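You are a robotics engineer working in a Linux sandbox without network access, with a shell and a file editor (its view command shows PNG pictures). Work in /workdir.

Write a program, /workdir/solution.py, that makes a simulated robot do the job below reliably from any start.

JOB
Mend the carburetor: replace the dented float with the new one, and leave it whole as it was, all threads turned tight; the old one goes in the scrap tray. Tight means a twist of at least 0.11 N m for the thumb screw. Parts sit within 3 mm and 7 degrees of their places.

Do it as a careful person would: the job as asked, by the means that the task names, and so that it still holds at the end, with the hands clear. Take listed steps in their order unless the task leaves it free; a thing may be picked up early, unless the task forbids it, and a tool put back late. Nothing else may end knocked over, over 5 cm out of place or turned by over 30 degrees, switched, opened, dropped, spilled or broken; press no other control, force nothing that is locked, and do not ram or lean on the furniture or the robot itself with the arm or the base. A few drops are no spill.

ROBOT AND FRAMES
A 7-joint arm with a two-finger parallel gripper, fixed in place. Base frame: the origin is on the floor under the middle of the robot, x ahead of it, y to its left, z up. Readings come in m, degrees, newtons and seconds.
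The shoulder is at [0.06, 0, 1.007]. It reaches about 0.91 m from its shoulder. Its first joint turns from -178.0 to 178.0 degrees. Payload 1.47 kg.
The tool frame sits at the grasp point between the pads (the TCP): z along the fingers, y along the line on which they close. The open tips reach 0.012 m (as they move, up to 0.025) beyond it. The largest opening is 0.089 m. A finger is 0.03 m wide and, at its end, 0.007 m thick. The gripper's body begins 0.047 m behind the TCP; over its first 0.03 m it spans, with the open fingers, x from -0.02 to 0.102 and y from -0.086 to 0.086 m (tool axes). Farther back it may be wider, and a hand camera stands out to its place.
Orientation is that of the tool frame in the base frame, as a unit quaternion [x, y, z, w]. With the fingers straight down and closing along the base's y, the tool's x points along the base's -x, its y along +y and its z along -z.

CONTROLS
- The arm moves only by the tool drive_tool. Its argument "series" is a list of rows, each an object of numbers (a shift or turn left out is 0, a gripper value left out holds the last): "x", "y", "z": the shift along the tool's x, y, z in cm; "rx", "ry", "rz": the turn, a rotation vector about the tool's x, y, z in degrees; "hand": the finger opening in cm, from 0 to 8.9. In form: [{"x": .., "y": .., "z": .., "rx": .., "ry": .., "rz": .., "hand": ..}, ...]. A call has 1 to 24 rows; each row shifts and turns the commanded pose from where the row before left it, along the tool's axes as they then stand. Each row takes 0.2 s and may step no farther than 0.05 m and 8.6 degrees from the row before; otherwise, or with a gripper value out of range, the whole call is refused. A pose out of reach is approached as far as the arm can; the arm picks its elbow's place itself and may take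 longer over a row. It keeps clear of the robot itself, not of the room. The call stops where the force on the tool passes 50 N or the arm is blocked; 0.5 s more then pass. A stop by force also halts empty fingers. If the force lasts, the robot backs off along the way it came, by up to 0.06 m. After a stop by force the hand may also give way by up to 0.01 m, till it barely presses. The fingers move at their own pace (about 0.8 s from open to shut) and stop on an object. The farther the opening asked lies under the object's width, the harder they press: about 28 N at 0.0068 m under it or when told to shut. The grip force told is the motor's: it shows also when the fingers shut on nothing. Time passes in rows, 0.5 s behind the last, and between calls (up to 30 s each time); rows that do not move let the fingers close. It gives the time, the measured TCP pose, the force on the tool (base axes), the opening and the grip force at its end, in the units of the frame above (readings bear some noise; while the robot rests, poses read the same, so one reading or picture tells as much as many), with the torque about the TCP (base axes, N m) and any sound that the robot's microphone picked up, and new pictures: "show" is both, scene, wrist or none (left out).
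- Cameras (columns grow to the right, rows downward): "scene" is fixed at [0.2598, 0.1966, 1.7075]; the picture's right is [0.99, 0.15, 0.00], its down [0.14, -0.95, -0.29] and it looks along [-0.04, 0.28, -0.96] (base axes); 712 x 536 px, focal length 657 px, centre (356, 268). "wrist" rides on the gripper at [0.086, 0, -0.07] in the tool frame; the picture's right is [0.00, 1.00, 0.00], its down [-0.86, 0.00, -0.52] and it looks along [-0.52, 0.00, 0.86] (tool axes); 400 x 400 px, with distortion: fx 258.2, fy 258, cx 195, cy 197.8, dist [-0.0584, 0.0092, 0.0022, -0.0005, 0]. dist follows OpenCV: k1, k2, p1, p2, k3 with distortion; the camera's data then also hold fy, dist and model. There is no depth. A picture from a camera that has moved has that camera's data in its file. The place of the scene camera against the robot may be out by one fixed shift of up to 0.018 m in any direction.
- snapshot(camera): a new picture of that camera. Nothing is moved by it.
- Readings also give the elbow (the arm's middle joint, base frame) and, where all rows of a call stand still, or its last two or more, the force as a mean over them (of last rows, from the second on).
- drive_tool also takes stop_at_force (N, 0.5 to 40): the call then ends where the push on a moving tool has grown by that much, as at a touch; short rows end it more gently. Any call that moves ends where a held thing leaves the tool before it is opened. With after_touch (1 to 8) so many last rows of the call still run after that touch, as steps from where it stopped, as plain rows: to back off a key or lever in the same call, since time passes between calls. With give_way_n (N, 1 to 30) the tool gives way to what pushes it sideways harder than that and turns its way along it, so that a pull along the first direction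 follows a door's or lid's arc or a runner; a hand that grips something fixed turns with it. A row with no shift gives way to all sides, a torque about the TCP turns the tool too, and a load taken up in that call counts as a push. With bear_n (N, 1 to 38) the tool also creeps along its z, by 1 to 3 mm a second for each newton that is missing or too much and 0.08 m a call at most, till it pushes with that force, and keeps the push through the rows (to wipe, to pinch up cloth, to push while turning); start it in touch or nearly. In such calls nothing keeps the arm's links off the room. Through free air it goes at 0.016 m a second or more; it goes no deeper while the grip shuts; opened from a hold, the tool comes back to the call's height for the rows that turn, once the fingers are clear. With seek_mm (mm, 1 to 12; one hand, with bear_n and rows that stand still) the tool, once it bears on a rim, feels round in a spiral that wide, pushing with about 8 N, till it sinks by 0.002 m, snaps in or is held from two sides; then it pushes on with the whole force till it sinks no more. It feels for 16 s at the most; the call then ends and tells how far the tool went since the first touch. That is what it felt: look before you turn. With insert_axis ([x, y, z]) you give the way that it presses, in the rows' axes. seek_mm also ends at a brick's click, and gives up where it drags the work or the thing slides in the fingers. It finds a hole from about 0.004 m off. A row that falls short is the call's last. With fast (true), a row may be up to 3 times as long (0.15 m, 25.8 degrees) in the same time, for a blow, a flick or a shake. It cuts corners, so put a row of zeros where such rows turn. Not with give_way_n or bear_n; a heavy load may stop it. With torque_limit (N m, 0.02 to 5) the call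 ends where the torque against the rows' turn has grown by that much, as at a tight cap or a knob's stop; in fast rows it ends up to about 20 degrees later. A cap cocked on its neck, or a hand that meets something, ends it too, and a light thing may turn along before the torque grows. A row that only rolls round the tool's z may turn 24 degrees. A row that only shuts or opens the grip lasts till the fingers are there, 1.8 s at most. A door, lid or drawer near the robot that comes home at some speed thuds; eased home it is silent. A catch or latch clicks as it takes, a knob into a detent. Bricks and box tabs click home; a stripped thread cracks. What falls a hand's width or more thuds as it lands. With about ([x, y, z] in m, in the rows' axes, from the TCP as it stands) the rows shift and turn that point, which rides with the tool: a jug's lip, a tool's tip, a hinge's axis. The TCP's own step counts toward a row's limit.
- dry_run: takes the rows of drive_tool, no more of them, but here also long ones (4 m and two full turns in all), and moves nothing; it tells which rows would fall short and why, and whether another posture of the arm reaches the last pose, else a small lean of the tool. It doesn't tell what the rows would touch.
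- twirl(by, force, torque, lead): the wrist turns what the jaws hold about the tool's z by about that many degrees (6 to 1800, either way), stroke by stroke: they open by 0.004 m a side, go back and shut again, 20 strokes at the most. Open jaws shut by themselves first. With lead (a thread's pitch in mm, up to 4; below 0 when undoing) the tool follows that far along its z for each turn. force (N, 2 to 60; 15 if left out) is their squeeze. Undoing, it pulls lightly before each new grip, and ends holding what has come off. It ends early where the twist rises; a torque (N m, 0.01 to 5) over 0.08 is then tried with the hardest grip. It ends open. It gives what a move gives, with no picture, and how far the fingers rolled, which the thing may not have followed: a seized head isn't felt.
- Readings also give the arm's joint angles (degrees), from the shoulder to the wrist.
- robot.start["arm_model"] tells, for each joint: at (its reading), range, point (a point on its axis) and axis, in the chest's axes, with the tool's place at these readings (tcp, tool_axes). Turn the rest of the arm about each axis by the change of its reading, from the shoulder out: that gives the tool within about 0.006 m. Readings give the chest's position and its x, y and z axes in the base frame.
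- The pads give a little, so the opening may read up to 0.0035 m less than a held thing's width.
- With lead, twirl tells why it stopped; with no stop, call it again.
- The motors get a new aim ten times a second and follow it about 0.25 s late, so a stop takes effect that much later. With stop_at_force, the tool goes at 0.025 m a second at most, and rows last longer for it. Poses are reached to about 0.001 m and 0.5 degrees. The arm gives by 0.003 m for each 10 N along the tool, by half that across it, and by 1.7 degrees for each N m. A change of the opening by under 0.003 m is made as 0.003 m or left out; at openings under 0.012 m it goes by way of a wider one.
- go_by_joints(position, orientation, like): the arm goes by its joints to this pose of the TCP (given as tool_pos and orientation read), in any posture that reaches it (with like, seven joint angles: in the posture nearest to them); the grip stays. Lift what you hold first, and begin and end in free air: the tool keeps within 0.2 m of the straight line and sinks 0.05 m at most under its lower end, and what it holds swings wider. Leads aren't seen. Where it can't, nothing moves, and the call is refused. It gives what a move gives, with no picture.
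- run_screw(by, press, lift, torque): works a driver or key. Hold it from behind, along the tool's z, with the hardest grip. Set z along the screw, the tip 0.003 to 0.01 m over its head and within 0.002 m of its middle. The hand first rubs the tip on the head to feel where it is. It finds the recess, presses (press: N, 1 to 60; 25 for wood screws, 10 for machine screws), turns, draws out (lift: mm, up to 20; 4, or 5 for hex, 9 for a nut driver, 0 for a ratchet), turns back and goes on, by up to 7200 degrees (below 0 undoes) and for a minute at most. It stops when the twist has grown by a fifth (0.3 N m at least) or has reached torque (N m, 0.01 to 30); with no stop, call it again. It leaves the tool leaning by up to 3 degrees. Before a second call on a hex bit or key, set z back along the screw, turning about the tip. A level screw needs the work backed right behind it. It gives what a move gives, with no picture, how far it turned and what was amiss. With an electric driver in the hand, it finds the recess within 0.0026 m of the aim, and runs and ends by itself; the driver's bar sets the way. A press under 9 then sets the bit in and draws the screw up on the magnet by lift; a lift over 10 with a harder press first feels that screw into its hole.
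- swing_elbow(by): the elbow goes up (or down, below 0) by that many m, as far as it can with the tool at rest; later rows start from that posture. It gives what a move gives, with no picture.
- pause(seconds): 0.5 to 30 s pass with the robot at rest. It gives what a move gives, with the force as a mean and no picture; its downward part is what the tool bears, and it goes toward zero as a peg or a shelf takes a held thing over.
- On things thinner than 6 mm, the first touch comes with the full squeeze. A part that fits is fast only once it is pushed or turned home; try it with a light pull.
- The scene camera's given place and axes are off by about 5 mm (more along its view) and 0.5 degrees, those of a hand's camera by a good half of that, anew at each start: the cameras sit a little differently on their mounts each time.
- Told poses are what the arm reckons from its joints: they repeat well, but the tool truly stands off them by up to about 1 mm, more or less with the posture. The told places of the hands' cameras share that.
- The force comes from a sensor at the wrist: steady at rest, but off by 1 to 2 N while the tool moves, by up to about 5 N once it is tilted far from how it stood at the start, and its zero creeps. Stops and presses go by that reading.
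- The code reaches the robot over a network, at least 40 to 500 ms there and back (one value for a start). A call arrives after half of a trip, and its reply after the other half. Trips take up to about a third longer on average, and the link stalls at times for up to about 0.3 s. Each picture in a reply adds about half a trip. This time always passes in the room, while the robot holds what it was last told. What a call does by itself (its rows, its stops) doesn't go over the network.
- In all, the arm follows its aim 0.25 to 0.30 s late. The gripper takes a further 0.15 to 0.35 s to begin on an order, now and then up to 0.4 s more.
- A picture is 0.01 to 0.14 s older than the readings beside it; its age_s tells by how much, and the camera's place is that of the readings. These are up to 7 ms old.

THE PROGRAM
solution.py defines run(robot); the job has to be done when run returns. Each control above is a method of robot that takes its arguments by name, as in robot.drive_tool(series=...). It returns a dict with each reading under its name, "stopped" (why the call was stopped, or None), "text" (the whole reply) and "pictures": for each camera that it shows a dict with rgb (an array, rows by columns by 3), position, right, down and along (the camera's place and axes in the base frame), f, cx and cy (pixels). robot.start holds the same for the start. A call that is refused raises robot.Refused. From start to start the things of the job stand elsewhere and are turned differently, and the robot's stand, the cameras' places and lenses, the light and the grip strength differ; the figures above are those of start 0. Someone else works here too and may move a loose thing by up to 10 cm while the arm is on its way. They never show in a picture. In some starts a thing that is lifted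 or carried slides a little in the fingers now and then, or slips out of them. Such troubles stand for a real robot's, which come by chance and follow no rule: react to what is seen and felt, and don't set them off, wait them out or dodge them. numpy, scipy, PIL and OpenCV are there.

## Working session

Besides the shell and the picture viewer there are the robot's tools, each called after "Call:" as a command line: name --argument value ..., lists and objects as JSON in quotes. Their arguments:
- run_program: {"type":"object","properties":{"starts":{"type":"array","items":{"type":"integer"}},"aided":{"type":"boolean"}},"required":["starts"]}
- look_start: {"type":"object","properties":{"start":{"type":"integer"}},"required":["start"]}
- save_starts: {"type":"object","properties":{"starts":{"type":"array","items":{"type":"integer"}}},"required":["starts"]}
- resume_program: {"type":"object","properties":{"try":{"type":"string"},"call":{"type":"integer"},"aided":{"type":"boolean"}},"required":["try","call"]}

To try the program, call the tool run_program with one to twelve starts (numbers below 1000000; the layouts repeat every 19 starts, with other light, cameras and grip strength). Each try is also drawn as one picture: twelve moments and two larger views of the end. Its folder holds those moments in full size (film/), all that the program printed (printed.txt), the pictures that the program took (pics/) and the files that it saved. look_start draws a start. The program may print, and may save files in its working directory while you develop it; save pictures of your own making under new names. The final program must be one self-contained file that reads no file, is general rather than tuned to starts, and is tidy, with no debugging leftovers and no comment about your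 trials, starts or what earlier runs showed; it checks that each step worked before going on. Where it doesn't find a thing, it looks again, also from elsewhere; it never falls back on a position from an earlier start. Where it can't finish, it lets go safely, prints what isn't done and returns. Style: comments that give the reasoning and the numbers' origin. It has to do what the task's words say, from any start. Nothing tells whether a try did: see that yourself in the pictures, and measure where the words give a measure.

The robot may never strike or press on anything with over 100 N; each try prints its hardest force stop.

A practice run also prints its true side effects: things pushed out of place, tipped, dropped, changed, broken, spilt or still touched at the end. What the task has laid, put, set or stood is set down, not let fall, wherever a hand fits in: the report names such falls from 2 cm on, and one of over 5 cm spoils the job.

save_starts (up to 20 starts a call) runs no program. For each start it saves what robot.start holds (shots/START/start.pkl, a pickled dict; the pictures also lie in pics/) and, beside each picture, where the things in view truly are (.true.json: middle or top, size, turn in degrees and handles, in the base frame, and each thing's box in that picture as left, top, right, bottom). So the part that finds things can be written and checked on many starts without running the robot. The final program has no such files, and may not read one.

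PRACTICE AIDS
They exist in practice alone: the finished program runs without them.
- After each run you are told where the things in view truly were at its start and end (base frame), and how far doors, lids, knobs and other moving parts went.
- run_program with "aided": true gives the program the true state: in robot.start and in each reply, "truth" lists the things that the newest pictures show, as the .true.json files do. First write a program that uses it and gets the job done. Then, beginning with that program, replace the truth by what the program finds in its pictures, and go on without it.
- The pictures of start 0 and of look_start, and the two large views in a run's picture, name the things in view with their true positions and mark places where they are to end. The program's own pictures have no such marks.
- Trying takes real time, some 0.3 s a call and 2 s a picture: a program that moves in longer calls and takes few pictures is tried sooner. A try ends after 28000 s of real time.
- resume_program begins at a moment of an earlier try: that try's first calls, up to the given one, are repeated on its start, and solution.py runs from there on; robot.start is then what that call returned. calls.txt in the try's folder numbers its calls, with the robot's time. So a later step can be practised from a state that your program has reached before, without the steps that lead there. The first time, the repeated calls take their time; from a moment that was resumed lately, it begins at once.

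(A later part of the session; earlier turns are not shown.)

```bash
cd /workdir && cat src/40_arm.py src/50_room.py
```

```text
# --------------------------------------------------------------------------
# The arm
# --------------------------------------------------------------------------

# The hand camera in the tool frame, from the robot's data sheet.
CAMERA_AT, CAMERA_LOOKS = np.array([0.086, 0.0, -0.07]), np.array([-0.517, 0.0, 0.856])
WIDE_OPEN = 0.088
# The last joint ends 175 degrees to either side of "camera away from the robot"; this leaves it a reserve.
MAX_TWIST = 162.0
# From the TCP back to the wrist's middle, as the arm model gives it.
WRIST_BACK = 0.25


def camera_side(tool):
    """The bearing towards which the camera stands; taken from the closing line, so that a tilt does not change it."""
    return bearing(tool[:3, 1]) + 90.0


def looking_at(point, side, tilt, distance):
    """The tool pose that has a point in the middle of the hand camera's picture."""
    tool = hand_down(point, side, tilt)
    return shifted(tool, -tool[:3, :3] @ (CAMERA_AT + distance * CAMERA_LOOKS))


class Arm:
    """Moves the tool to poses in the base frame, and takes pictures."""

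    def __init__(self, robot):
        self.robot, start = robot, robot.start
        self.shoulder = start["chest position"] + np.array(start["arm_model"]["point"][0]) @ start["chest axes"]
        self.wood, self.correction = {}, np.eye(4)
        self.held_width = None
        self.note(start)

    def note(self, reply, aim=None):
        """Takes in a reply. `aim` is the commanded pose, from which the next rows count."""
        self.reply, self.opening, self.force = reply, reply["grip_width"], np.array(reply["contact_force"])
        self.tool = frame(Rotation.from_quat(reply["orientation"]).as_matrix(), reply["tool_pos"])
        # Each move ends about 0.5 mm off its aim, at random. Counting from the measured pose would add that error
        # to the next move's, so the measurement only nudges the reckoned aim.
        self.aim = self.tool if aim is None or reply["stopped"] else between(aim, self.tool, 0.25)
        # The pads give by up to 3.5 mm; an opening far below that means that they hold nothing.
        if self.held_width and ("left the tool" in (reply["stopped"] or "") or self.opening < self.held_width - 6 * MM):
            self.held_width = None
            raise Trouble("it slipped out of the fingers")

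    def azimuth(self, point):
        return bearing(point - self.shoulder)

    def twist(self, tool):
        """How far the camera is turned from the side facing away from the robot: about minus the last joint's angle."""
        twist = wrap(camera_side(tool) - self.azimuth(tool[:3, 3]))
        if abs(wrap(camera_side(tool) - camera_side(self.aim))) > 3:
            return twist
        # With the elbow swung aside, the hand as it stands may be wound up past 180 degrees.
        wound = -self.reply["joint angles"][6]
        return wound + wrap(twist - wound)

    def wrist_radius(self, tool):
        """How far the wrist would be from the robot's middle."""
        return np.hypot(*(place(tool, (0, 0, -WRIST_BACK)) - self.shoulder)[:2])

    def path(self, start, goal, step=0.04, turn=8.0):
        """Poses along a straight line, at most `turn` degrees apart, turning the way that spares the last joint."""
        swing = (self.twist(goal) - self.twist(start)
                 + wrap(self.azimuth(goal[:3, 3]) - self.azimuth(start[:3, 3])))
        unswung = frame(pose(yaw=-swing)[:3, :3] @ goal[:3, :3], goal[:3, 3])
        length, angle = apart(start, unswung)
        count = int(max(length / step, (abs(swing) + angle) / turn)) + 1
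        poses = [(between(start, unswung, k / count), swing * k / count) for k in range(1, count + 1)]
        return [frame(pose(yaw=yaw)[:3, :3] @ T[:3, :3], T[:3, 3]) for T, yaw in poses]

    def rows(self, poses):
        steps = [inverse(a) @ b for a, b in zip([self.aim] + poses, poses)]
        return [dict(zip(("x", "y", "z", "rx", "ry", "rz"),
                         np.r_[100 * step[:3, 3], np.degrees(turn_vector(step[:3, :3]))].tolist())) for step in steps]

    def reaches(self, poses):
        """Whether the arm could go from pose to pose without meeting itself or the end of a joint."""
        way = [T for ends in zip([self.aim] + poses, poses) for T in self.path(*ends, step=0.5, turn=75)]
        return "would fall short" not in self.robot.dry_run(series=self.rows(way))

    def follow(self, poses, opening=None, **options):
        """Drives through the poses, a row for each. Returns whether a touch (stop_at_force) ended the move."""
        for first in range(0, len(poses), 24):
            part = poses[first:first + 24]
            rows = self.rows(part)
            if opening is not None:
                rows[0]["hand"] = float(100 * opening)
            self.note(self.robot.drive_tool(series=rows, **options), part[-1])
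            if "as much as was asked" in (self.reply["stopped"] or ""):
                return True
            # A row that falls short ends the call without a word, so the arrival is checked.
            length, angle = apart(self.tool, part[-1])
            if self.reply["stopped"] or length > 6 * MM or angle > 3:
                self.aim = self.tool
                raise Trouble(self.reply["stopped"]) if self.reply["stopped"] else OutOfReach("the arm fell short")
        return False

    def move(self, goal, step=0.04, opening=None):
        self.follow(self.path(self.aim, goal, step), opening)

    def feel(self, goal, force=4.0, creep=0.0):
        """Moves at 20 mm/s, the last `creep` metres at 6 mm/s, and stops at a touch; returns whether there was one.

        A stop comes 0.25 s late and the arm gives 0.3 mm per newton, so these speeds add about 17 and 5 N."""
        length = apart(self.aim, goal)[0]
        slow_from = between(self.aim, goal, 1 - min(creep / (length + 1e-9), 1.0))
        poses = self.path(self.aim, slow_from, 4 * MM) if length > creep else []
        poses += self.path(slow_from, goal, 1.2 * MM) if creep else []
        return self.follow(poses, stop_at_force=force)

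    def seek(self, radius):
        """Feels round on a rim, pushing lightly, until the held part sinks in."""
        down = (-UP @ self.tool[:3, :3]).tolist()
        self.note(self.robot.drive_tool(series=[{"x": 0.0}] * 2, bear_n=8, seek_mm=radius / MM, insert_axis=down))

    def open(self, opening):
        self.held_width = None
        if abs(opening - self.opening) > 2 * MM:
            self.note(self.robot.drive_tool(series=[{"hand": float(100 * opening)}]), self.aim)

    def shut(self):
        self.note(self.robot.drive_tool(series=[{"hand": 0.0}]), self.aim)

    def twirl(self, turns, pitch, **options):
        """Turns what the fingers hold along its thread. Returns the turns made and why it stopped early, if it did."""
        self.held_width = None
        self.note(self.robot.twirl(by=360.0 * turns, lead=float(np.sign(turns) * pitch / MM), force=30, **options))
        return self.reply["fingers rolled"] / 360.0, self.reply["stopped"] or ""

    def unfold(self, goal):
        """Goes by the joints into the plain posture: elbow up, the arm in one plane, the last joint mid-range."""
        like = [self.azimuth(goal[:3, 3]), -10.0, 0.0, 90.0, 0.0, 95.0, -self.twist(goal)]
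        try:
            self.note(self.robot.go_by_joints(position=goal[:3, 3].tolist(), like=np.array(like).tolist(),
                                              orientation=Rotation.from_matrix(goal[:3, :3]).as_quat().tolist()))
        except self.robot.Refused:
            self.move(goal)

    def picture(self, camera="wrist"):
        """Taken after a row of rest: it is older than the pose told with it, so the arm must have stopped swaying."""
        self.note(self.robot.drive_tool(series=[{"x": 0.0}], show=camera), self.aim)
        return self.reply["pictures"][camera]

    def view_of(self, picture, camera="wrist", tool=None):
        wood = self.wood[camera] if camera in self.wood else bench_colour([picture])
        if camera == "scene":
            return View(picture, wood, camera_pose(picture))
        return View(picture, wood, camera_pose(picture) @ self.correction, self.tool if tool is None else tool,
                    self.opening)

    def look(self, camera="wrist"):
        return self.view_of(self.picture(camera), camera)
# --------------------------------------------------------------------------
# Room for the hand
# --------------------------------------------------------------------------

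class Thing:
    """A shape, the pose in which it was last seen, and whether it is believed to be there still."""

    def __init__(self, shape, T=None):
        self.shape, self.pose, self.known = shape, T, T is not None
        self.tight = False

    def solids(self):
        return [Solid(place(self.pose, solid.points)) for solid in self.shape.solids]

    def middle(self):
        points = place(self.pose, self.shape.points)
        return (points.min(axis=0) + points.max(axis=0)) / 2


def surface(corners, spacing):
    """Points on the faces of a box."""
    low, high = corners.min(axis=0), corners.max(axis=0)
    grid = np.array(np.meshgrid(*[np.linspace(a, b, int((b - a) / spacing) + 2) for a, b in zip(low, high)]))
    points = grid.reshape(3, -1).T
    return points[(np.isclose(points, low) | np.isclose(points, high)).any(axis=1)]


@lru_cache(maxsize=None)
def hand_points(millimetres, fingers_only=False):
    """Points on the hand at an opening. Its upper parts, whose sizes are less well known, are taken 6 mm larger."""
    points = []
    for k, corners in enumerate(hand_boxes(millimetres * MM)):
        if k in (0, 1, 4, 5):
            points.append(surface(corners, 3.5 * MM))
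        elif not fingers_only:
            grown = corners + 6 * MM * np.sign(corners - corners.mean(axis=0)) * (1, 1, k >= 8)
            points.append(surface(grown, 8 * MM))
    return np.vstack(points)


@lru_cache(maxsize=None)
def part_points(shape):
    return np.vstack([surface(solid.points, 4 * MM) if len(solid.points) == 8 else np.vstack(
        [(solid.points - solid.points.mean(axis=0)) * (share, share, 1) + solid.points.mean(axis=0)
         for share in (1.0, 0.8, 0.6, 0.4, 0.2)]) for solid in shape.solids])


# A grip is the tool's pose in the part's frame, the part's width there, and how much it is disliked.
Grip = namedtuple("Grip", "tool width cost")


@lru_cache(maxsize=None)
def grips(shape):
    """All ways to pinch a shape, 15 degrees apart, in which the fingers meet it with their pads alone."""
    found = []
    for (middle, line, width, dislike), sign, angle in itertools.product(shape.pinches, (1, -1), range(0, 360, 15)):
        closing = sign * line
        along = turn_matrix(np.radians(angle) * closing) @ np.roll(line, 1)
        axes = np.column_stack([np.cross(closing, along), closing, along])
        fingers = np.vstack([hand_points(int(width) + gap, True) for gap in (3, 12)])
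        # The tips reach `depth` mm past the pinch's middle, which lies `aside` mm off the pads' middle.
        for depth, aside in itertools.product((8, 5, 3), (0, -4, 4, -8, 8)):
            tool = frame(axes, np.array(middle) * MM - axes @ (aside * MM, 0, fingertip_reach(width * MM) - depth * MM))
            points = place(tool, fingers)
            if min(solid.distance(points).min() for solid in shape.solids) > 0.5 * MM:
                found.append(Grip(tool, width * MM, dislike + 0.7 * (8 - depth) ** 2 + 2.5 * abs(aside)))
    return found


class Bench:
    """A map of the bench around the carburetor, in the carburetor's frame: what is bare, and how high things stand."""

    HALF, CELL, SIDE = 0.5, 1 * MM, 0.335
    # What the carburetor has below its top face: base plate with bolts, throttle lever, fuel inlet.
    FITTINGS = [box(-85, 85, -36, 92, -115, -100), box(-88, -59, 12, 52, -115, -40), box(10, 30, -92, -59, -115, -10)]
    # The body in convex pieces that leave the bowl and its notches open; they hide things from the camera.
    BULK = [box(-59, 59, -59, 59, -45, -31.5), box(-59, 59, 1, 59, -45, -1), box(-59, 59, -59, -52.7, -45, -1),
            box(-59, -41, -59, 59, -45, -7), box(41, 59, -59, 59, -45, -7), box(-45, 45, 10, 50, -115, -45)]

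    def __init__(self, carburetor, views):
        self.frame, self.z = carburetor, carburetor[2, 3] + BENCH_Z
        self.local = inverse(carburetor)
        self.bulk = [Solid(place(carburetor, corners)) for corners in self.BULK]
        size = int(2 * self.HALF / self.CELL)

        # The bench's colour on a 4 mm grid: the median over the views that show each place.
        steps = (np.arange(size // 4) * 4 + 2) * self.CELL - self.HALF
        x, y = np.meshgrid(steps, steps)
        ground = place(carburetor, np.dstack([x, y, np.full_like(x, BENCH_Z)]))
        colours = []
        for view in views:
            hidden = ~view.shows(ground.reshape(-1, 3), self.bulk).reshape(x.shape)
            colours.append(np.ma.array(view.read(cv2.blur(view.channels, (3, 3)), view.project(ground)),
                                       mask=np.dstack([hidden] * 3)))
        colour = np.ma.median(np.ma.array(colours), axis=0)
        r, g, b = np.moveaxis(colour.filled(0.0), 2, 0)

        # The floor is only a little less red than the bench, so the front edge is found as a long straight step
        # in redness: over 0.04 there, under 0.02 along the grain.
        redness = np.ma.log((colour[..., 0] + 0.1) / (colour[..., 1] + 0.1))[:, np.abs(steps) < 0.25]
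        step = np.ma.median(redness[3:] - redness[:-3], axis=1).filled(1.0)
        self.front = steps[1:-2][(step > 0.032) & (steps[1:-2] < -0.1)].max(initial=-self.HALF)
        bare = (tint(r, g, b) < 0.3) & (g > 0.2) & (y > self.front + 0.005)
        bare = cv2.morphologyEx(bare.astype(np.uint8), cv2.MORPH_CLOSE, np.ones((3, 3)))
        self.bare = cv2.resize(bare, (size, size), interpolation=cv2.INTER_NEAREST)

        self.fixed = np.full((size, size), self.z, np.float32)
        # A large white patch behind the carburetor is the leaflet on its stand, 0.27 m tall. It leans away, rising
        # less than 4 mm for each mm behind its foot.
        paper = ((b > 1.35 * r) & (g > 0.9) & (y > 0.1)).astype(np.uint8)
        for contour in cv2.findContours(paper, cv2.RETR_EXTERNAL, cv2.CHAIN_APPROX_SIMPLE)[0]:
            if cv2.contourArea(contour) * (4 * self.CELL) ** 2 > 0.003:
                self.stamp(self.fixed, at_height_all(ground[contour[:, 0, 1], contour[:, 0, 0]], self.z + 0.27), 10)
        np.minimum(self.fixed, self.z + 4 * self.CELL * np.cumsum(self.fixed > self.z + 0.1, axis=0), out=self.fixed)
        # Whatever stands beyond the work area's sides (the ignition leads do) is taken to be 0.15 m tall.
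        self.fixed[(self.bare == 0) & (np.abs(np.arange(size) * self.CELL - self.HALF) > self.SIDE)] = self.z + 0.15
        for corners in self.FITTINGS + [BODY.solids[0].points]:
            self.stamp(self.fixed, place(carburetor, corners), 3)
        for dowel in BODY.solids[1:]:
            self.stamp(self.fixed, place(carburetor, dowel.points), 1)
        # The bowl, less 1 mm all round; its floor is 30.5 mm down.
        cv2.fillPoly(self.fixed, [self.cells(place(carburetor, box(-38.4, 38.4, -50.4, -1, 0, 0)[[0, 2, 6, 4]]))],
                     float(carburetor[2, 3] - 30.5 * MM))
        self.furnish([])

    def cells(self, points):
        cells = np.round((place(self.local, points)[:, :2] + self.HALF) / self.CELL)
        return np.clip(cells, 0, 2 * self.HALF / self.CELL - 1).astype(np.int32)

    def stamp(self, heights, points, margin):
        """Raises the map to the points' top over their outline, widened by `margin` cells."""
        hull = cv2.convexHull(self.cells(points))
        low, high = np.maximum(hull.min(axis=(0, 1)) - margin, 0), hull.max(axis=(0, 1)) + margin + 1
        patch = heights[low[1]:high[1], low[0]:high[0]]
        mask = np.zeros(patch.shape, np.uint8)
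        cv2.fillConvexPoly(mask, hull - low, 1)
        cv2.polylines(mask, [hull - low], True, 1, 2 * margin)
        np.maximum(patch, points[:, 2].max(), out=patch, where=mask > 0)

    def furnish(self, things):
        self.heights = self.fixed.copy()
        for thing in things:
            if thing.shape is TRAY:
                rim = place(thing.pose, outline(63, 48, 9, 28))
                self.stamp(self.heights, at_height_all(rim, self.z + TRAY_FLOOR), 0)
                for ends in zip(rim, np.roll(rim, 1, axis=0)):
                    self.stamp(self.heights, np.array(ends), 5)
            else:
                for solid in thing.shape.solids:
                    self.stamp(self.heights, place(thing.pose, solid.points), 2)
        # Fast moves have no fine force stop. They keep 10 mm from all sides, since the arm cuts corners, and stay
        # over the tallest loose thing (37 mm) everywhere, since somebody may have moved it.
        self.padded = np.maximum(cv2.dilate(self.heights, np.ones((21, 21))), self.z + 37 * MM)

    def clearance(self, points, fast=False):
        """How far the points could be lowered before one meets something; below 0 they are in something."""
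        column, row = self.cells(points).T
        return (points[:, 2] - (self.padded if fast else self.heights)[row, column]).min()

    def covers(self, point):
        """Whether a point lies over the part of the bench that things can have got to."""
        x, y, _ = place(self.local, point)
        return abs(x) < self.SIDE + 0.1 and self.front - 0.02 < y < 0.35

    def shun(self, point, radius):
        cv2.circle(self.bare, self.cells(point[None])[0].tolist(), int(radius / self.CELL), 0, -1)

    def free_spots(self, half_size, count=6):
        """Bare places for a thing, best first: with room for the hand around it, but not far from the carburetor."""
        free = (self.bare > 0) & (self.heights < self.z + 1 * MM)
        room = cv2.distanceTransform(np.pad(free, 1).astype(np.uint8), cv2.DIST_C, 3)[1:-1:5, 1:-1:5] * self.CELL
        x, y = np.meshgrid(*[np.arange(len(room)) * 5 * self.CELL - self.HALF] * 2)
        # Up to 45 mm of room all round is worth having: an open finger needs that much. The arm's links pass
        # over what lies behind the carburetor, and the leaflet stands there, so the front is preferred.
        cost = np.hypot(x, y) + 0.3 * np.maximum(y, 0) - 4 * np.minimum(room - half_size, 0.045)
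        cost[(room < half_size + 6 * MM) | (np.abs(x) > self.SIDE - half_size - 0.02)] = np.inf
        spots = []
        while len(spots) < count and np.isfinite(cost.min()):
            at = np.unravel_index(cost.argmin(), cost.shape)
            spots.append(place(self.frame, (x[at], y[at], BENCH_Z)))
            cost[np.hypot(x - x[at], y - y[at]) < 0.05] = np.inf
        return spots
```

```bash
cd /workdir && cat src/60_finding.py src/80_job.py
```

```text
# --------------------------------------------------------------------------
# Finding things
# --------------------------------------------------------------------------

def spot_carburetor(view):
    """The carburetor's rough pose from its two red screws, or None.

    Their heads are 100 mm apart, which gives the distance. That puts the small ones drawn on the leaflet far
    below any bench."""
    fits = []
    for (a, area_a), (b, area_b) in itertools.permutations(view.blobs("red"), 2):
        rays = view.on_level([a, b], view.eye[2] - 1.0) - view.eye
        heads = view.eye + rays * 0.1 / np.linalg.norm(rays[0] - rays[1])
        discs = np.array([area_a, area_b]) * view.pixel_size(heads.mean(axis=0)) ** 2 / (np.pi * 0.01 ** 2)
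        if 0.6 < heads[0, 2] < 1.1 and 0.5 < discs.min() and discs.max() < 2.2:
            T = pose(*heads.mean(axis=0), yaw=bearing(heads[0] - heads[1])) @ pose(0, 40 * MM, -22 * MM)
            fits.append(fit(HORN, T, [view], np.array([0.01, 0.01, 0.01, 1e-4, 1e-4, 0.1]), reaches=(4, 3, 2.5)))
    best = max(fits, key=merit, default=None)
    return best.pose if best and merit(best) > 0.45 else None


def merit(found):
    """A fit's support, discounted where less than half of the thing is in sight or its colour is missing."""
    return found.support * min(2 * found.seen, 1.0) * min(4 * found.colour, 1.0)


class Workplace:
    """What is known of the bench and of the things on it, and the looks that keep this up to date."""

    # Below this merit a fit is taken to have missed its thing; true fits reach 0.6 to 1, false ones 0.2 to 0.4.
    FOUND = 0.5

    def __init__(self, arm):
        self.arm, self.bench = arm, None
        self.body, self.horn, self.block, self.tray = Thing(BODY), Thing(HORN), Thing(BLOCK), Thing(TRAY)
        self.baffle, self.old_float, self.new_float = Thing(BAFFLE), Thing(OLD_FLOAT), Thing(NEW_FLOAT)
        self.screws = [Thing(SCREW), Thing(SCREW)]
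        self.things = [self.horn, self.block, self.tray, self.baffle, self.old_float, self.new_float] + self.screws
        # The thing in the fingers, and its pose in the tool frame.
        self.held, self.in_hand = None, None

    def find_carburetor(self):
        """Brings the hand over the carburetor and returns its rough pose."""
        arm, pictures = self.arm, self.arm.robot.start["pictures"]
        scene = arm.view_of(pictures["scene"], "scene")
        seen = [spot_carburetor(view) for view in (scene, arm.view_of(pictures["wrist"]))]
        points = [T[:3, 3] for T in seen if T is not None]
        # Failing that, the hand looks where the fixed camera looks, and to either side of it.
        watched = scene.on_level([scene.centre], arm.shoulder[2] - 0.2)[0]
        points += [place(pose(*arm.shoulder, yaw=arm.azimuth(watched) + turn), (0.42, 0, -0.17))
                   for turn in (0, -25, 25, -50)]
        arm.move(at_height(arm.aim, max(arm.aim[2, 3], points[0][2] + 0.3)), opening=WIDE_OPEN)
        for _ in range(len(points)):
            point = points.pop(0)
            arm.unfold(looking_at(point, arm.azimuth(point), 20, 0.4))
            T = spot_carburetor(arm.look())
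            if T is not None:
                return T
            # The arm may have been in the fixed camera's way before.
            T = spot_carburetor(arm.look("scene"))
            if T is not None and np.linalg.norm(T[:3, 3] - point) > 0.05:
                points.insert(0, T[:3, 3])
        raise Trouble("the carburetor was not found")

    def survey(self):
        """Looks at the carburetor from all sides: that calibrates the hand camera, places the parts, maps the bench."""
        arm = self.arm
        rough = self.find_carburetor()
        middle, shots = place(rough, (0, 0, 15 * MM)), []
        # Twist, tilt and distance. The hand stays 50 mm over the throat and short of the leaflet.
        for twist, tilt, distance in [(0, 25, 0.35), (0, 0, 0.23), (70, 0, 0.2), (70, 25, 0.25), (135, 10, 0.21),
                                      (0, 25, 0.23), (-70, 25, 0.2), (-70, 0, 0.25), (-135, 10, 0.21)]:
            arm.move(looking_at(middle, arm.azimuth(middle) + twist, tilt, distance))
            shots.append((arm.picture(), "wrist", arm.tool))
        arm.wood["wrist"] = bench_colour([shot[0] for shot in shots])
        arm.correction = calibrate([arm.view_of(*shot) for shot in shots])
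        views = [arm.view_of(*shot) for shot in shots]

        heads = [Solid(place(rough, cylinder(10, 6, 24, *hole))) for hole in SCREW_HOLES]
        found = fit(HORN, rough, views[1:], LEVEL, reaches=(12, 8, 6, 4, 3, 2.5), blockers=heads)
        if merit(found) < self.FOUND:
            raise Trouble("the carburetor does not look as it should")
        self.body.pose = self.horn.pose = found.pose
        self.body.known = self.horn.known = True
        self.bench = Bench(found.pose, views)
        for screw, hole in zip(self.screws, SCREW_HOLES):
            screw.pose = found.pose @ pose(*np.array(hole) * MM, SCREW_TIGHT_Z)
            screw.known = True
        # These only need rough places for now; each is looked at closely when its turn comes.
        for thing in (self.tray, self.block, self.new_float):
            fits = self.search(thing, views[0], self.bench.z, thing.shape.ups[:1])
            if fits and merit(fits[0]) > 0.35:
                thing.pose = fits[0].pose

    def others(self, *apart_from):
        return [t for t in self.things if t.pose is not None and t is not self.held and t not in apart_from]

    def neighbours(self, thing):
        """The things on the bench that stand nearer to a thing than an open finger is thick, nearest first."""
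        points = place(thing.pose, part_points(thing.shape))
        gaps = [(min(solid.distance(points).min() for solid in other.solids()), other) for other in self.others(thing)
                if other.shape.bottom(other.pose) < self.bench.z + 2 * MM]
        return [other for gap, other in sorted(gaps, key=lambda pair: pair[0]) if gap < 25 * MM]

    def blockers(self, thing):
        """What can hide a thing. The tray is too low and open for that."""
        solids = [solid for other in self.others(thing, self.tray) if other.known for solid in other.solids()]
        if self.held not in (None, thing):
            solids += Thing(self.held.shape, self.arm.tool @ self.in_hand).solids()
        return solids + ([] if thing is self.body else self.bench.bulk)

    def clearance(self, tool):
        """How far the hand, with what it holds, could sink from a pose and still be free to move fast."""
        points = hand_points(int(round(self.arm.opening / (4 * MM))) * 4)
        if self.held:
            points = np.vstack([points, place(self.in_hand, part_points(self.held.shape))])
        return self.bench.clearance(place(tool, points), fast=True)

    def above(self, tool, margin=0.015):
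        """The pose, raised as far as it takes to be clear of everything."""
        self.bench.furnish(self.others())
        return shifted(tool, max(margin - self.clearance(tool), 0.0) * UP)

    def travel(self, goal):
        """Goes to a pose in free air: straight where that is clear, else up, across and down."""
        arm = self.arm
        self.bench.furnish(self.others())

        def lack(start, end):
            return 0.012 - min(self.clearance(T) for T in arm.path(start, end, 0.012))

        legs = [goal]
        if lack(arm.aim, goal) > 2 * MM:
            level = max(arm.aim[2, 3], goal[2, 3])
            level += max(lack(at_height(arm.aim, level), at_height(goal, level)), 0.0)
            legs = [at_height(arm.aim, level), at_height(goal, level), goal]
        if not arm.reaches(legs):
            raise OutOfReach("the arm cannot get there")
        for leg in legs:
            if max(apart(arm.aim, leg)[0] / MM, apart(arm.aim, leg)[1]) > 1:
                arm.move(leg, step=0.025 if self.held else 0.04)

    def look_at(self, point, twist=0, tilt=25, distance=0.2):
        """A view of a point, from as near that side and distance as there is room and the arm reaches."""
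        self.bench.furnish(self.others())
        side = np.copysign(1, twist)
        for twist, tilt in [(twist, 0 if self.held else tilt), (twist, 0), (twist + 40 * side, 0), (50 * side, -15)]:
            for farther in np.arange(0, 0.25, 0.02):
                tool = looking_at(point, self.arm.azimuth(point) + twist, tilt, distance + farther)
                if self.clearance(tool) > 0.015:
                    break
            with suppress(OutOfReach):
                self.travel(self.above(tool))
                return self.arm.look()
        raise OutOfReach("the arm cannot bring the camera there")

    def refit(self, thing, views, freedom=LYING):
        """Updates a thing's pose from views of the place where it should be; returns whether it is there."""
        found = fit(thing.shape, thing.pose, views, freedom, blockers=self.blockers(thing))
        thing.known = merit(found) > self.FOUND
        if thing.known:
            thing.pose = found.pose
        return thing.known

    def confirm(self, thing, view):
        """Makes sure from one close view that nobody has moved a thing.

        This view shares the arm's error in this posture, but is surer of nothing else than the earlier views from
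        several sides were; so the pose is moved halfway."""
        found = fit(thing.shape, thing.pose, [view], reaches=(5, 4, 3, 2.5), blockers=self.blockers(thing))
        if merit(found) < 0.3 or apart(found.pose, thing.pose)[0] > 4 * MM:
            thing.known = False
            raise Trouble(f"the {thing.shape.name} is not where it was")
        if merit(found) > 0.6:
            halfway = between(thing.pose, found.pose, 0.5)
            thing.pose = frame(thing.pose[:3, :3], halfway[:3, 3]) if thing.shape is SCREW else halfway

    def screw_places(self):
        """The poses in which a screw stands in a hole: tight, on its thread's start, or in the block."""
        holes = [(self.body, hole, z) for hole in SCREW_HOLES for z in (SCREW_TIGHT_Z, SCREW_START_Z)]
        holes += [(self.block, hole, SCREW_PARKED_Z) for hole in BLOCK_HOLES if self.block.pose is not None]
        return [holder.pose @ pose(*np.array(hole) * MM, z) for holder, hole, z in holes]

    def search(self, thing, view, level, ups, count=3):
        """Fits of a thing anywhere in a view, best first, but for those that are some other thing's picture."""
        shape, blockers = thing.shape, self.blockers(thing)
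        # The screws look like each other, and pieces of the air horn and the tray like a brass float.
        alike = (HORN, TRAY) if thing is self.new_float else (shape,)
        taken = [solid for other in self.others(thing) if other.known and other.shape in alike
                 for solid in other.solids()]

        def mistaken(T):
            sight = view.eye + 2 * (T[None, :3, 3] - view.eye)
            return any(solid.hides(view.eye, sight, 1 * MM)[0] for solid in taken)

        starts = [T for up in ups for T in candidates(shape, view, level, up, count, blockers)]
        starts += ([] if thing.pose is None else [thing.pose]) + (self.screw_places() if shape is SCREW else [])
        fits = [fit(shape, T, [view], reaches=(6, 4, 2.5), blockers=blockers) for T in starts if not mistaken(T)]
        return sorted((found for found in fits if not mistaken(found.pose)), key=merit, reverse=True)

    def recognise(self, thing, point, views):
        """The best fit of a thing near a point, whichever way up and at whatever height it lies."""
        shape, blockers, eye = thing.shape, self.blockers(thing), views[0].eye
        fits = [NO_FIT]
        for up in list(shape.ups) + ([Z] if shape is SCREW else []):
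            level = point[2] - np.ptp(place(turned_up(up), shape.points)[:, 2]) / 2
            for rough in self.search(thing, views[0], max(level, self.bench.z), [up], 2)[:3]:
                # One view gives the sight line to it; the others tell how far along that line it is.
                ray = rough.pose[:3, 3] - eye
                lifts = self.bench.z + np.arange(0, 0.15, 0.006) - shape.bottom(rough.pose)
                tries = [shifted(rough.pose, ray * lift / ray[2]) for lift in lifts]
                for T in (rough.pose, tries[0], max(tries, key=lambda T: colour_seen(shape, T, views))):
                    fits.append(fit(shape, T, views, LEVEL, blockers=blockers))
        best = max(fits, key=merit)
        return self.refine(thing, best.pose, views) if merit(best) > 0.15 else best

    def refine(self, thing, T, views, expected=()):
        """Fits a thing as resting flat where it should or could; as raised or leaning if the views clearly say so."""
        shape, blockers = thing.shape, self.blockers(thing)
        if not shape.pinches:
            return fit(shape, shape.stood(T, self.bench.z), views, blockers=blockers)
        free = fit(shape, T, views, LEVEL, blockers=blockers)

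        def near(poses):
            gaps = [(S - free.pose)[:3, 3] for S in poses]
            return [S for S, gap in zip(poses, gaps) if np.hypot(*gap[:2]) < 5 * MM and abs(gap[2]) < 10 * MM]

        holes = near(self.screw_places()) if shape is SCREW and lean(T) < 20 else []
        rests = holes or near([*expected, shape.stood(free.pose, self.bench.z)])
        best = max([NO_FIT] + [fit(shape, S, views, blockers=blockers) for S in rests], key=merit)
        best = free if merit(free) > merit(best) + 0.1 else best
        # A hole holds a screw upright, and too little of it shows there to measure a lean.
        if holes and merit(best) > self.FOUND:
            return best
        heading = pose(yaw=bearing(free.pose[:3, 2] if shape is SCREW else free.pose[:3, 0]))[:3, :3]
        tips = [np.radians(tip) * axis for tip in (20, -20, 40, -40) for axis in heading.T[:2] if merit(best) < 0.8]
        starts = [free.pose] + [frame(turn_matrix(tip) @ free.pose[:3, :3], free.pose[:3, 3]) for tip in tips]
        leaning = max((fit(shape, S, views, LOOSE, blockers=blockers) for S in starts), key=merit)
        return leaning if merit(leaning) > max(merit(free), merit(best)) + 0.1 else best

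    def hints(self, thing):
        """Points at which a thing may be: where it was last, then what views of the whole bench suggest."""
        if thing.pose is not None:
            yield thing.middle()
        last = self.bench.frame[:3, 3] if thing.pose is None else thing.pose[:3, 3]
        looks = [(last, 0, 28)] + [(place(self.bench.frame, (x, y, 0)), twist, tilt) for x, y, twist, tilt in [
            (0.17, -0.05, 0, 28), (-0.17, -0.05, 0, 28), (0, 0.05, 0, 10), (0.1, 0, 110, 0), (-0.1, 0, -110, 0)]]
        levels = [self.bench.z] + ([self.bench.frame[2, 3] - 0.01] if thing.shape.pinches else [])
        for point, twist, tilt in looks:
            try:
                view = self.look_at(np.r_[point[:2], self.bench.z], twist, tilt, 0.38)
            except OutOfReach:
                continue
            fits = [found for level in levels for found in self.search(thing, view, level, thing.shape.ups[:2])]
            offered = []
            for found in sorted(fits, key=merit, reverse=True):
                pixel = view.project(found.pose[:3, 3])
                new = all(np.linalg.norm(pixel - p) > 15 for p in offered)
                if merit(found) > 0.35 and new and len(offered) < 2 and self.bench.covers(found.pose[:3, 3]):
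                    offered.append(pixel)
                    yield Thing(thing.shape, found.pose).middle()

    def inspect(self, thing, point):
        """Looks for a thing near a point, and from three sides if there is a sign of it; returns the best fit."""
        distance = 0.19 + np.ptp(thing.shape.points, axis=0).max() / 2
        views = [self.look_at(point, 0, 25, distance)]
        glimpse = self.search(thing, views[0], max(point[2] - 0.01, self.bench.z), thing.shape.ups[:2], 2)
        if not glimpse or merit(glimpse[0]) < 0.3:
            return NO_FIT
        point = Thing(thing.shape, glimpse[0].pose).middle()
        for twist in (75, -75):
            with suppress(OutOfReach):
                views.append(self.look_at(point, twist, 5, distance))
        return self.recognise(thing, point, views) if len(views) > 1 else NO_FIT

    def locate(self, thing):
        """Finds out where a thing is and how it lies, looking farther afield until it is found."""
        thing.known, best = False, NO_FIT
        for point in self.hints(thing):
            with suppress(OutOfReach):
                best = max(best, self.inspect(thing, point), key=merit)
            # Straight rims match other edges by chance, so more is asked of them before the search ends early.
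            if merit(best) > (0.75 if thing.shape.rims else self.FOUND):
                break
        if merit(best) < self.FOUND:
            raise Lost(f"the {thing.shape.name} was not found")
        thing.pose, thing.known = best.pose, True
# --------------------------------------------------------------------------
# The job
# --------------------------------------------------------------------------

class Repair(Handler):
    def steps(self):
        """The order of the leaflet, each step with the words that tell that it is still to do."""
        horn_seat = Seat(self.body, np.eye(4), 7 * MM)
        baffle_seat = Seat(self.body, BAFFLE_HOME, 6 * MM)
        float_seat = Seat(self.body, FLOAT_HOME, 9 * MM)
        threads = [Thread(self.body, hole) for hole in SCREW_HOLES]
        return [("find the carburetor", self.survey),
                ("take out the first screw", lambda: self.park_screw(self.screws[0])),
                ("take out the second screw", lambda: self.park_screw(self.screws[1])),
                ("lift off the air horn", lambda: self.bring(self.horn, Parking())),
                ("lift out the baffle", lambda: self.take_out(self.baffle, baffle_seat, Parking())),
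                ("put the dented float in the tray", lambda: self.take_out(self.old_float, float_seat, Bin(self.tray))),
                ("fit the new float", lambda: self.bring(self.new_float, float_seat)),
                ("put the baffle back", lambda: self.bring(self.baffle, baffle_seat)),
                ("put the air horn back", lambda: self.bring(self.horn, horn_seat)),
                ("tighten the first screw", lambda: self.bring(self.screws[0], threads[0])),
                ("tighten the second screw", lambda: self.bring(self.screws[1], threads[1])),
                ("see that the dented float is still in the tray", self.look_into_tray)]

    def park_screw(self, screw):
        if not self.block.known:
            self.locate(self.block)
        self.bring(screw, self.free_hole(screw))

    def take_out(self, thing, seat, goal):
        """Moves a part that has just been laid bare; the open body is measured in the same views."""
        views = [self.look_at(self.body.pose[:3, 3], twist, 15, 0.2) for twist in (-70, 0, 70)]
        self.refit(self.body, views, LEVEL)
        thing.pose = self.body.pose @ seat.offset
        self.refit(thing, views)
        self.bring(thing, goal)

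    def look_into_tray(self):
        if not self.check(self.old_float, Bin(self.tray)):
            self.bring(self.old_float, Bin(self.tray))

    def attempt(self, step):
        """Does a step, and once more from the beginning if it has failed."""
        try:
            step()
        except Trouble as trouble:
            if self.bench:
                self.recover(trouble)
            step()

    def withdraw(self):
        """Sets down whatever is still held, and takes the hand well clear."""
        for _ in range(3):
            try:
                if self.bench:
                    self.recover(None)
                    if self.held:
                        self.put(Anywhere())
                    self.travel(self.above(self.arm.aim, 0.12))
                return
            except (Trouble, self.arm.robot.Refused) as trouble:
                print(f"While withdrawing: {trouble}.")


def run(robot):
    repair = Repair(Arm(robot))
    steps = repair.steps()
    try:
        while steps:
            repair.attempt(steps[0][1])
            steps.pop(0)
    except (Trouble, robot.Refused) as trouble:
        print(f"Stopped: {trouble}. Not done: {'; '.join(name for name, _ in steps)}.")
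    repair.withdraw()
```

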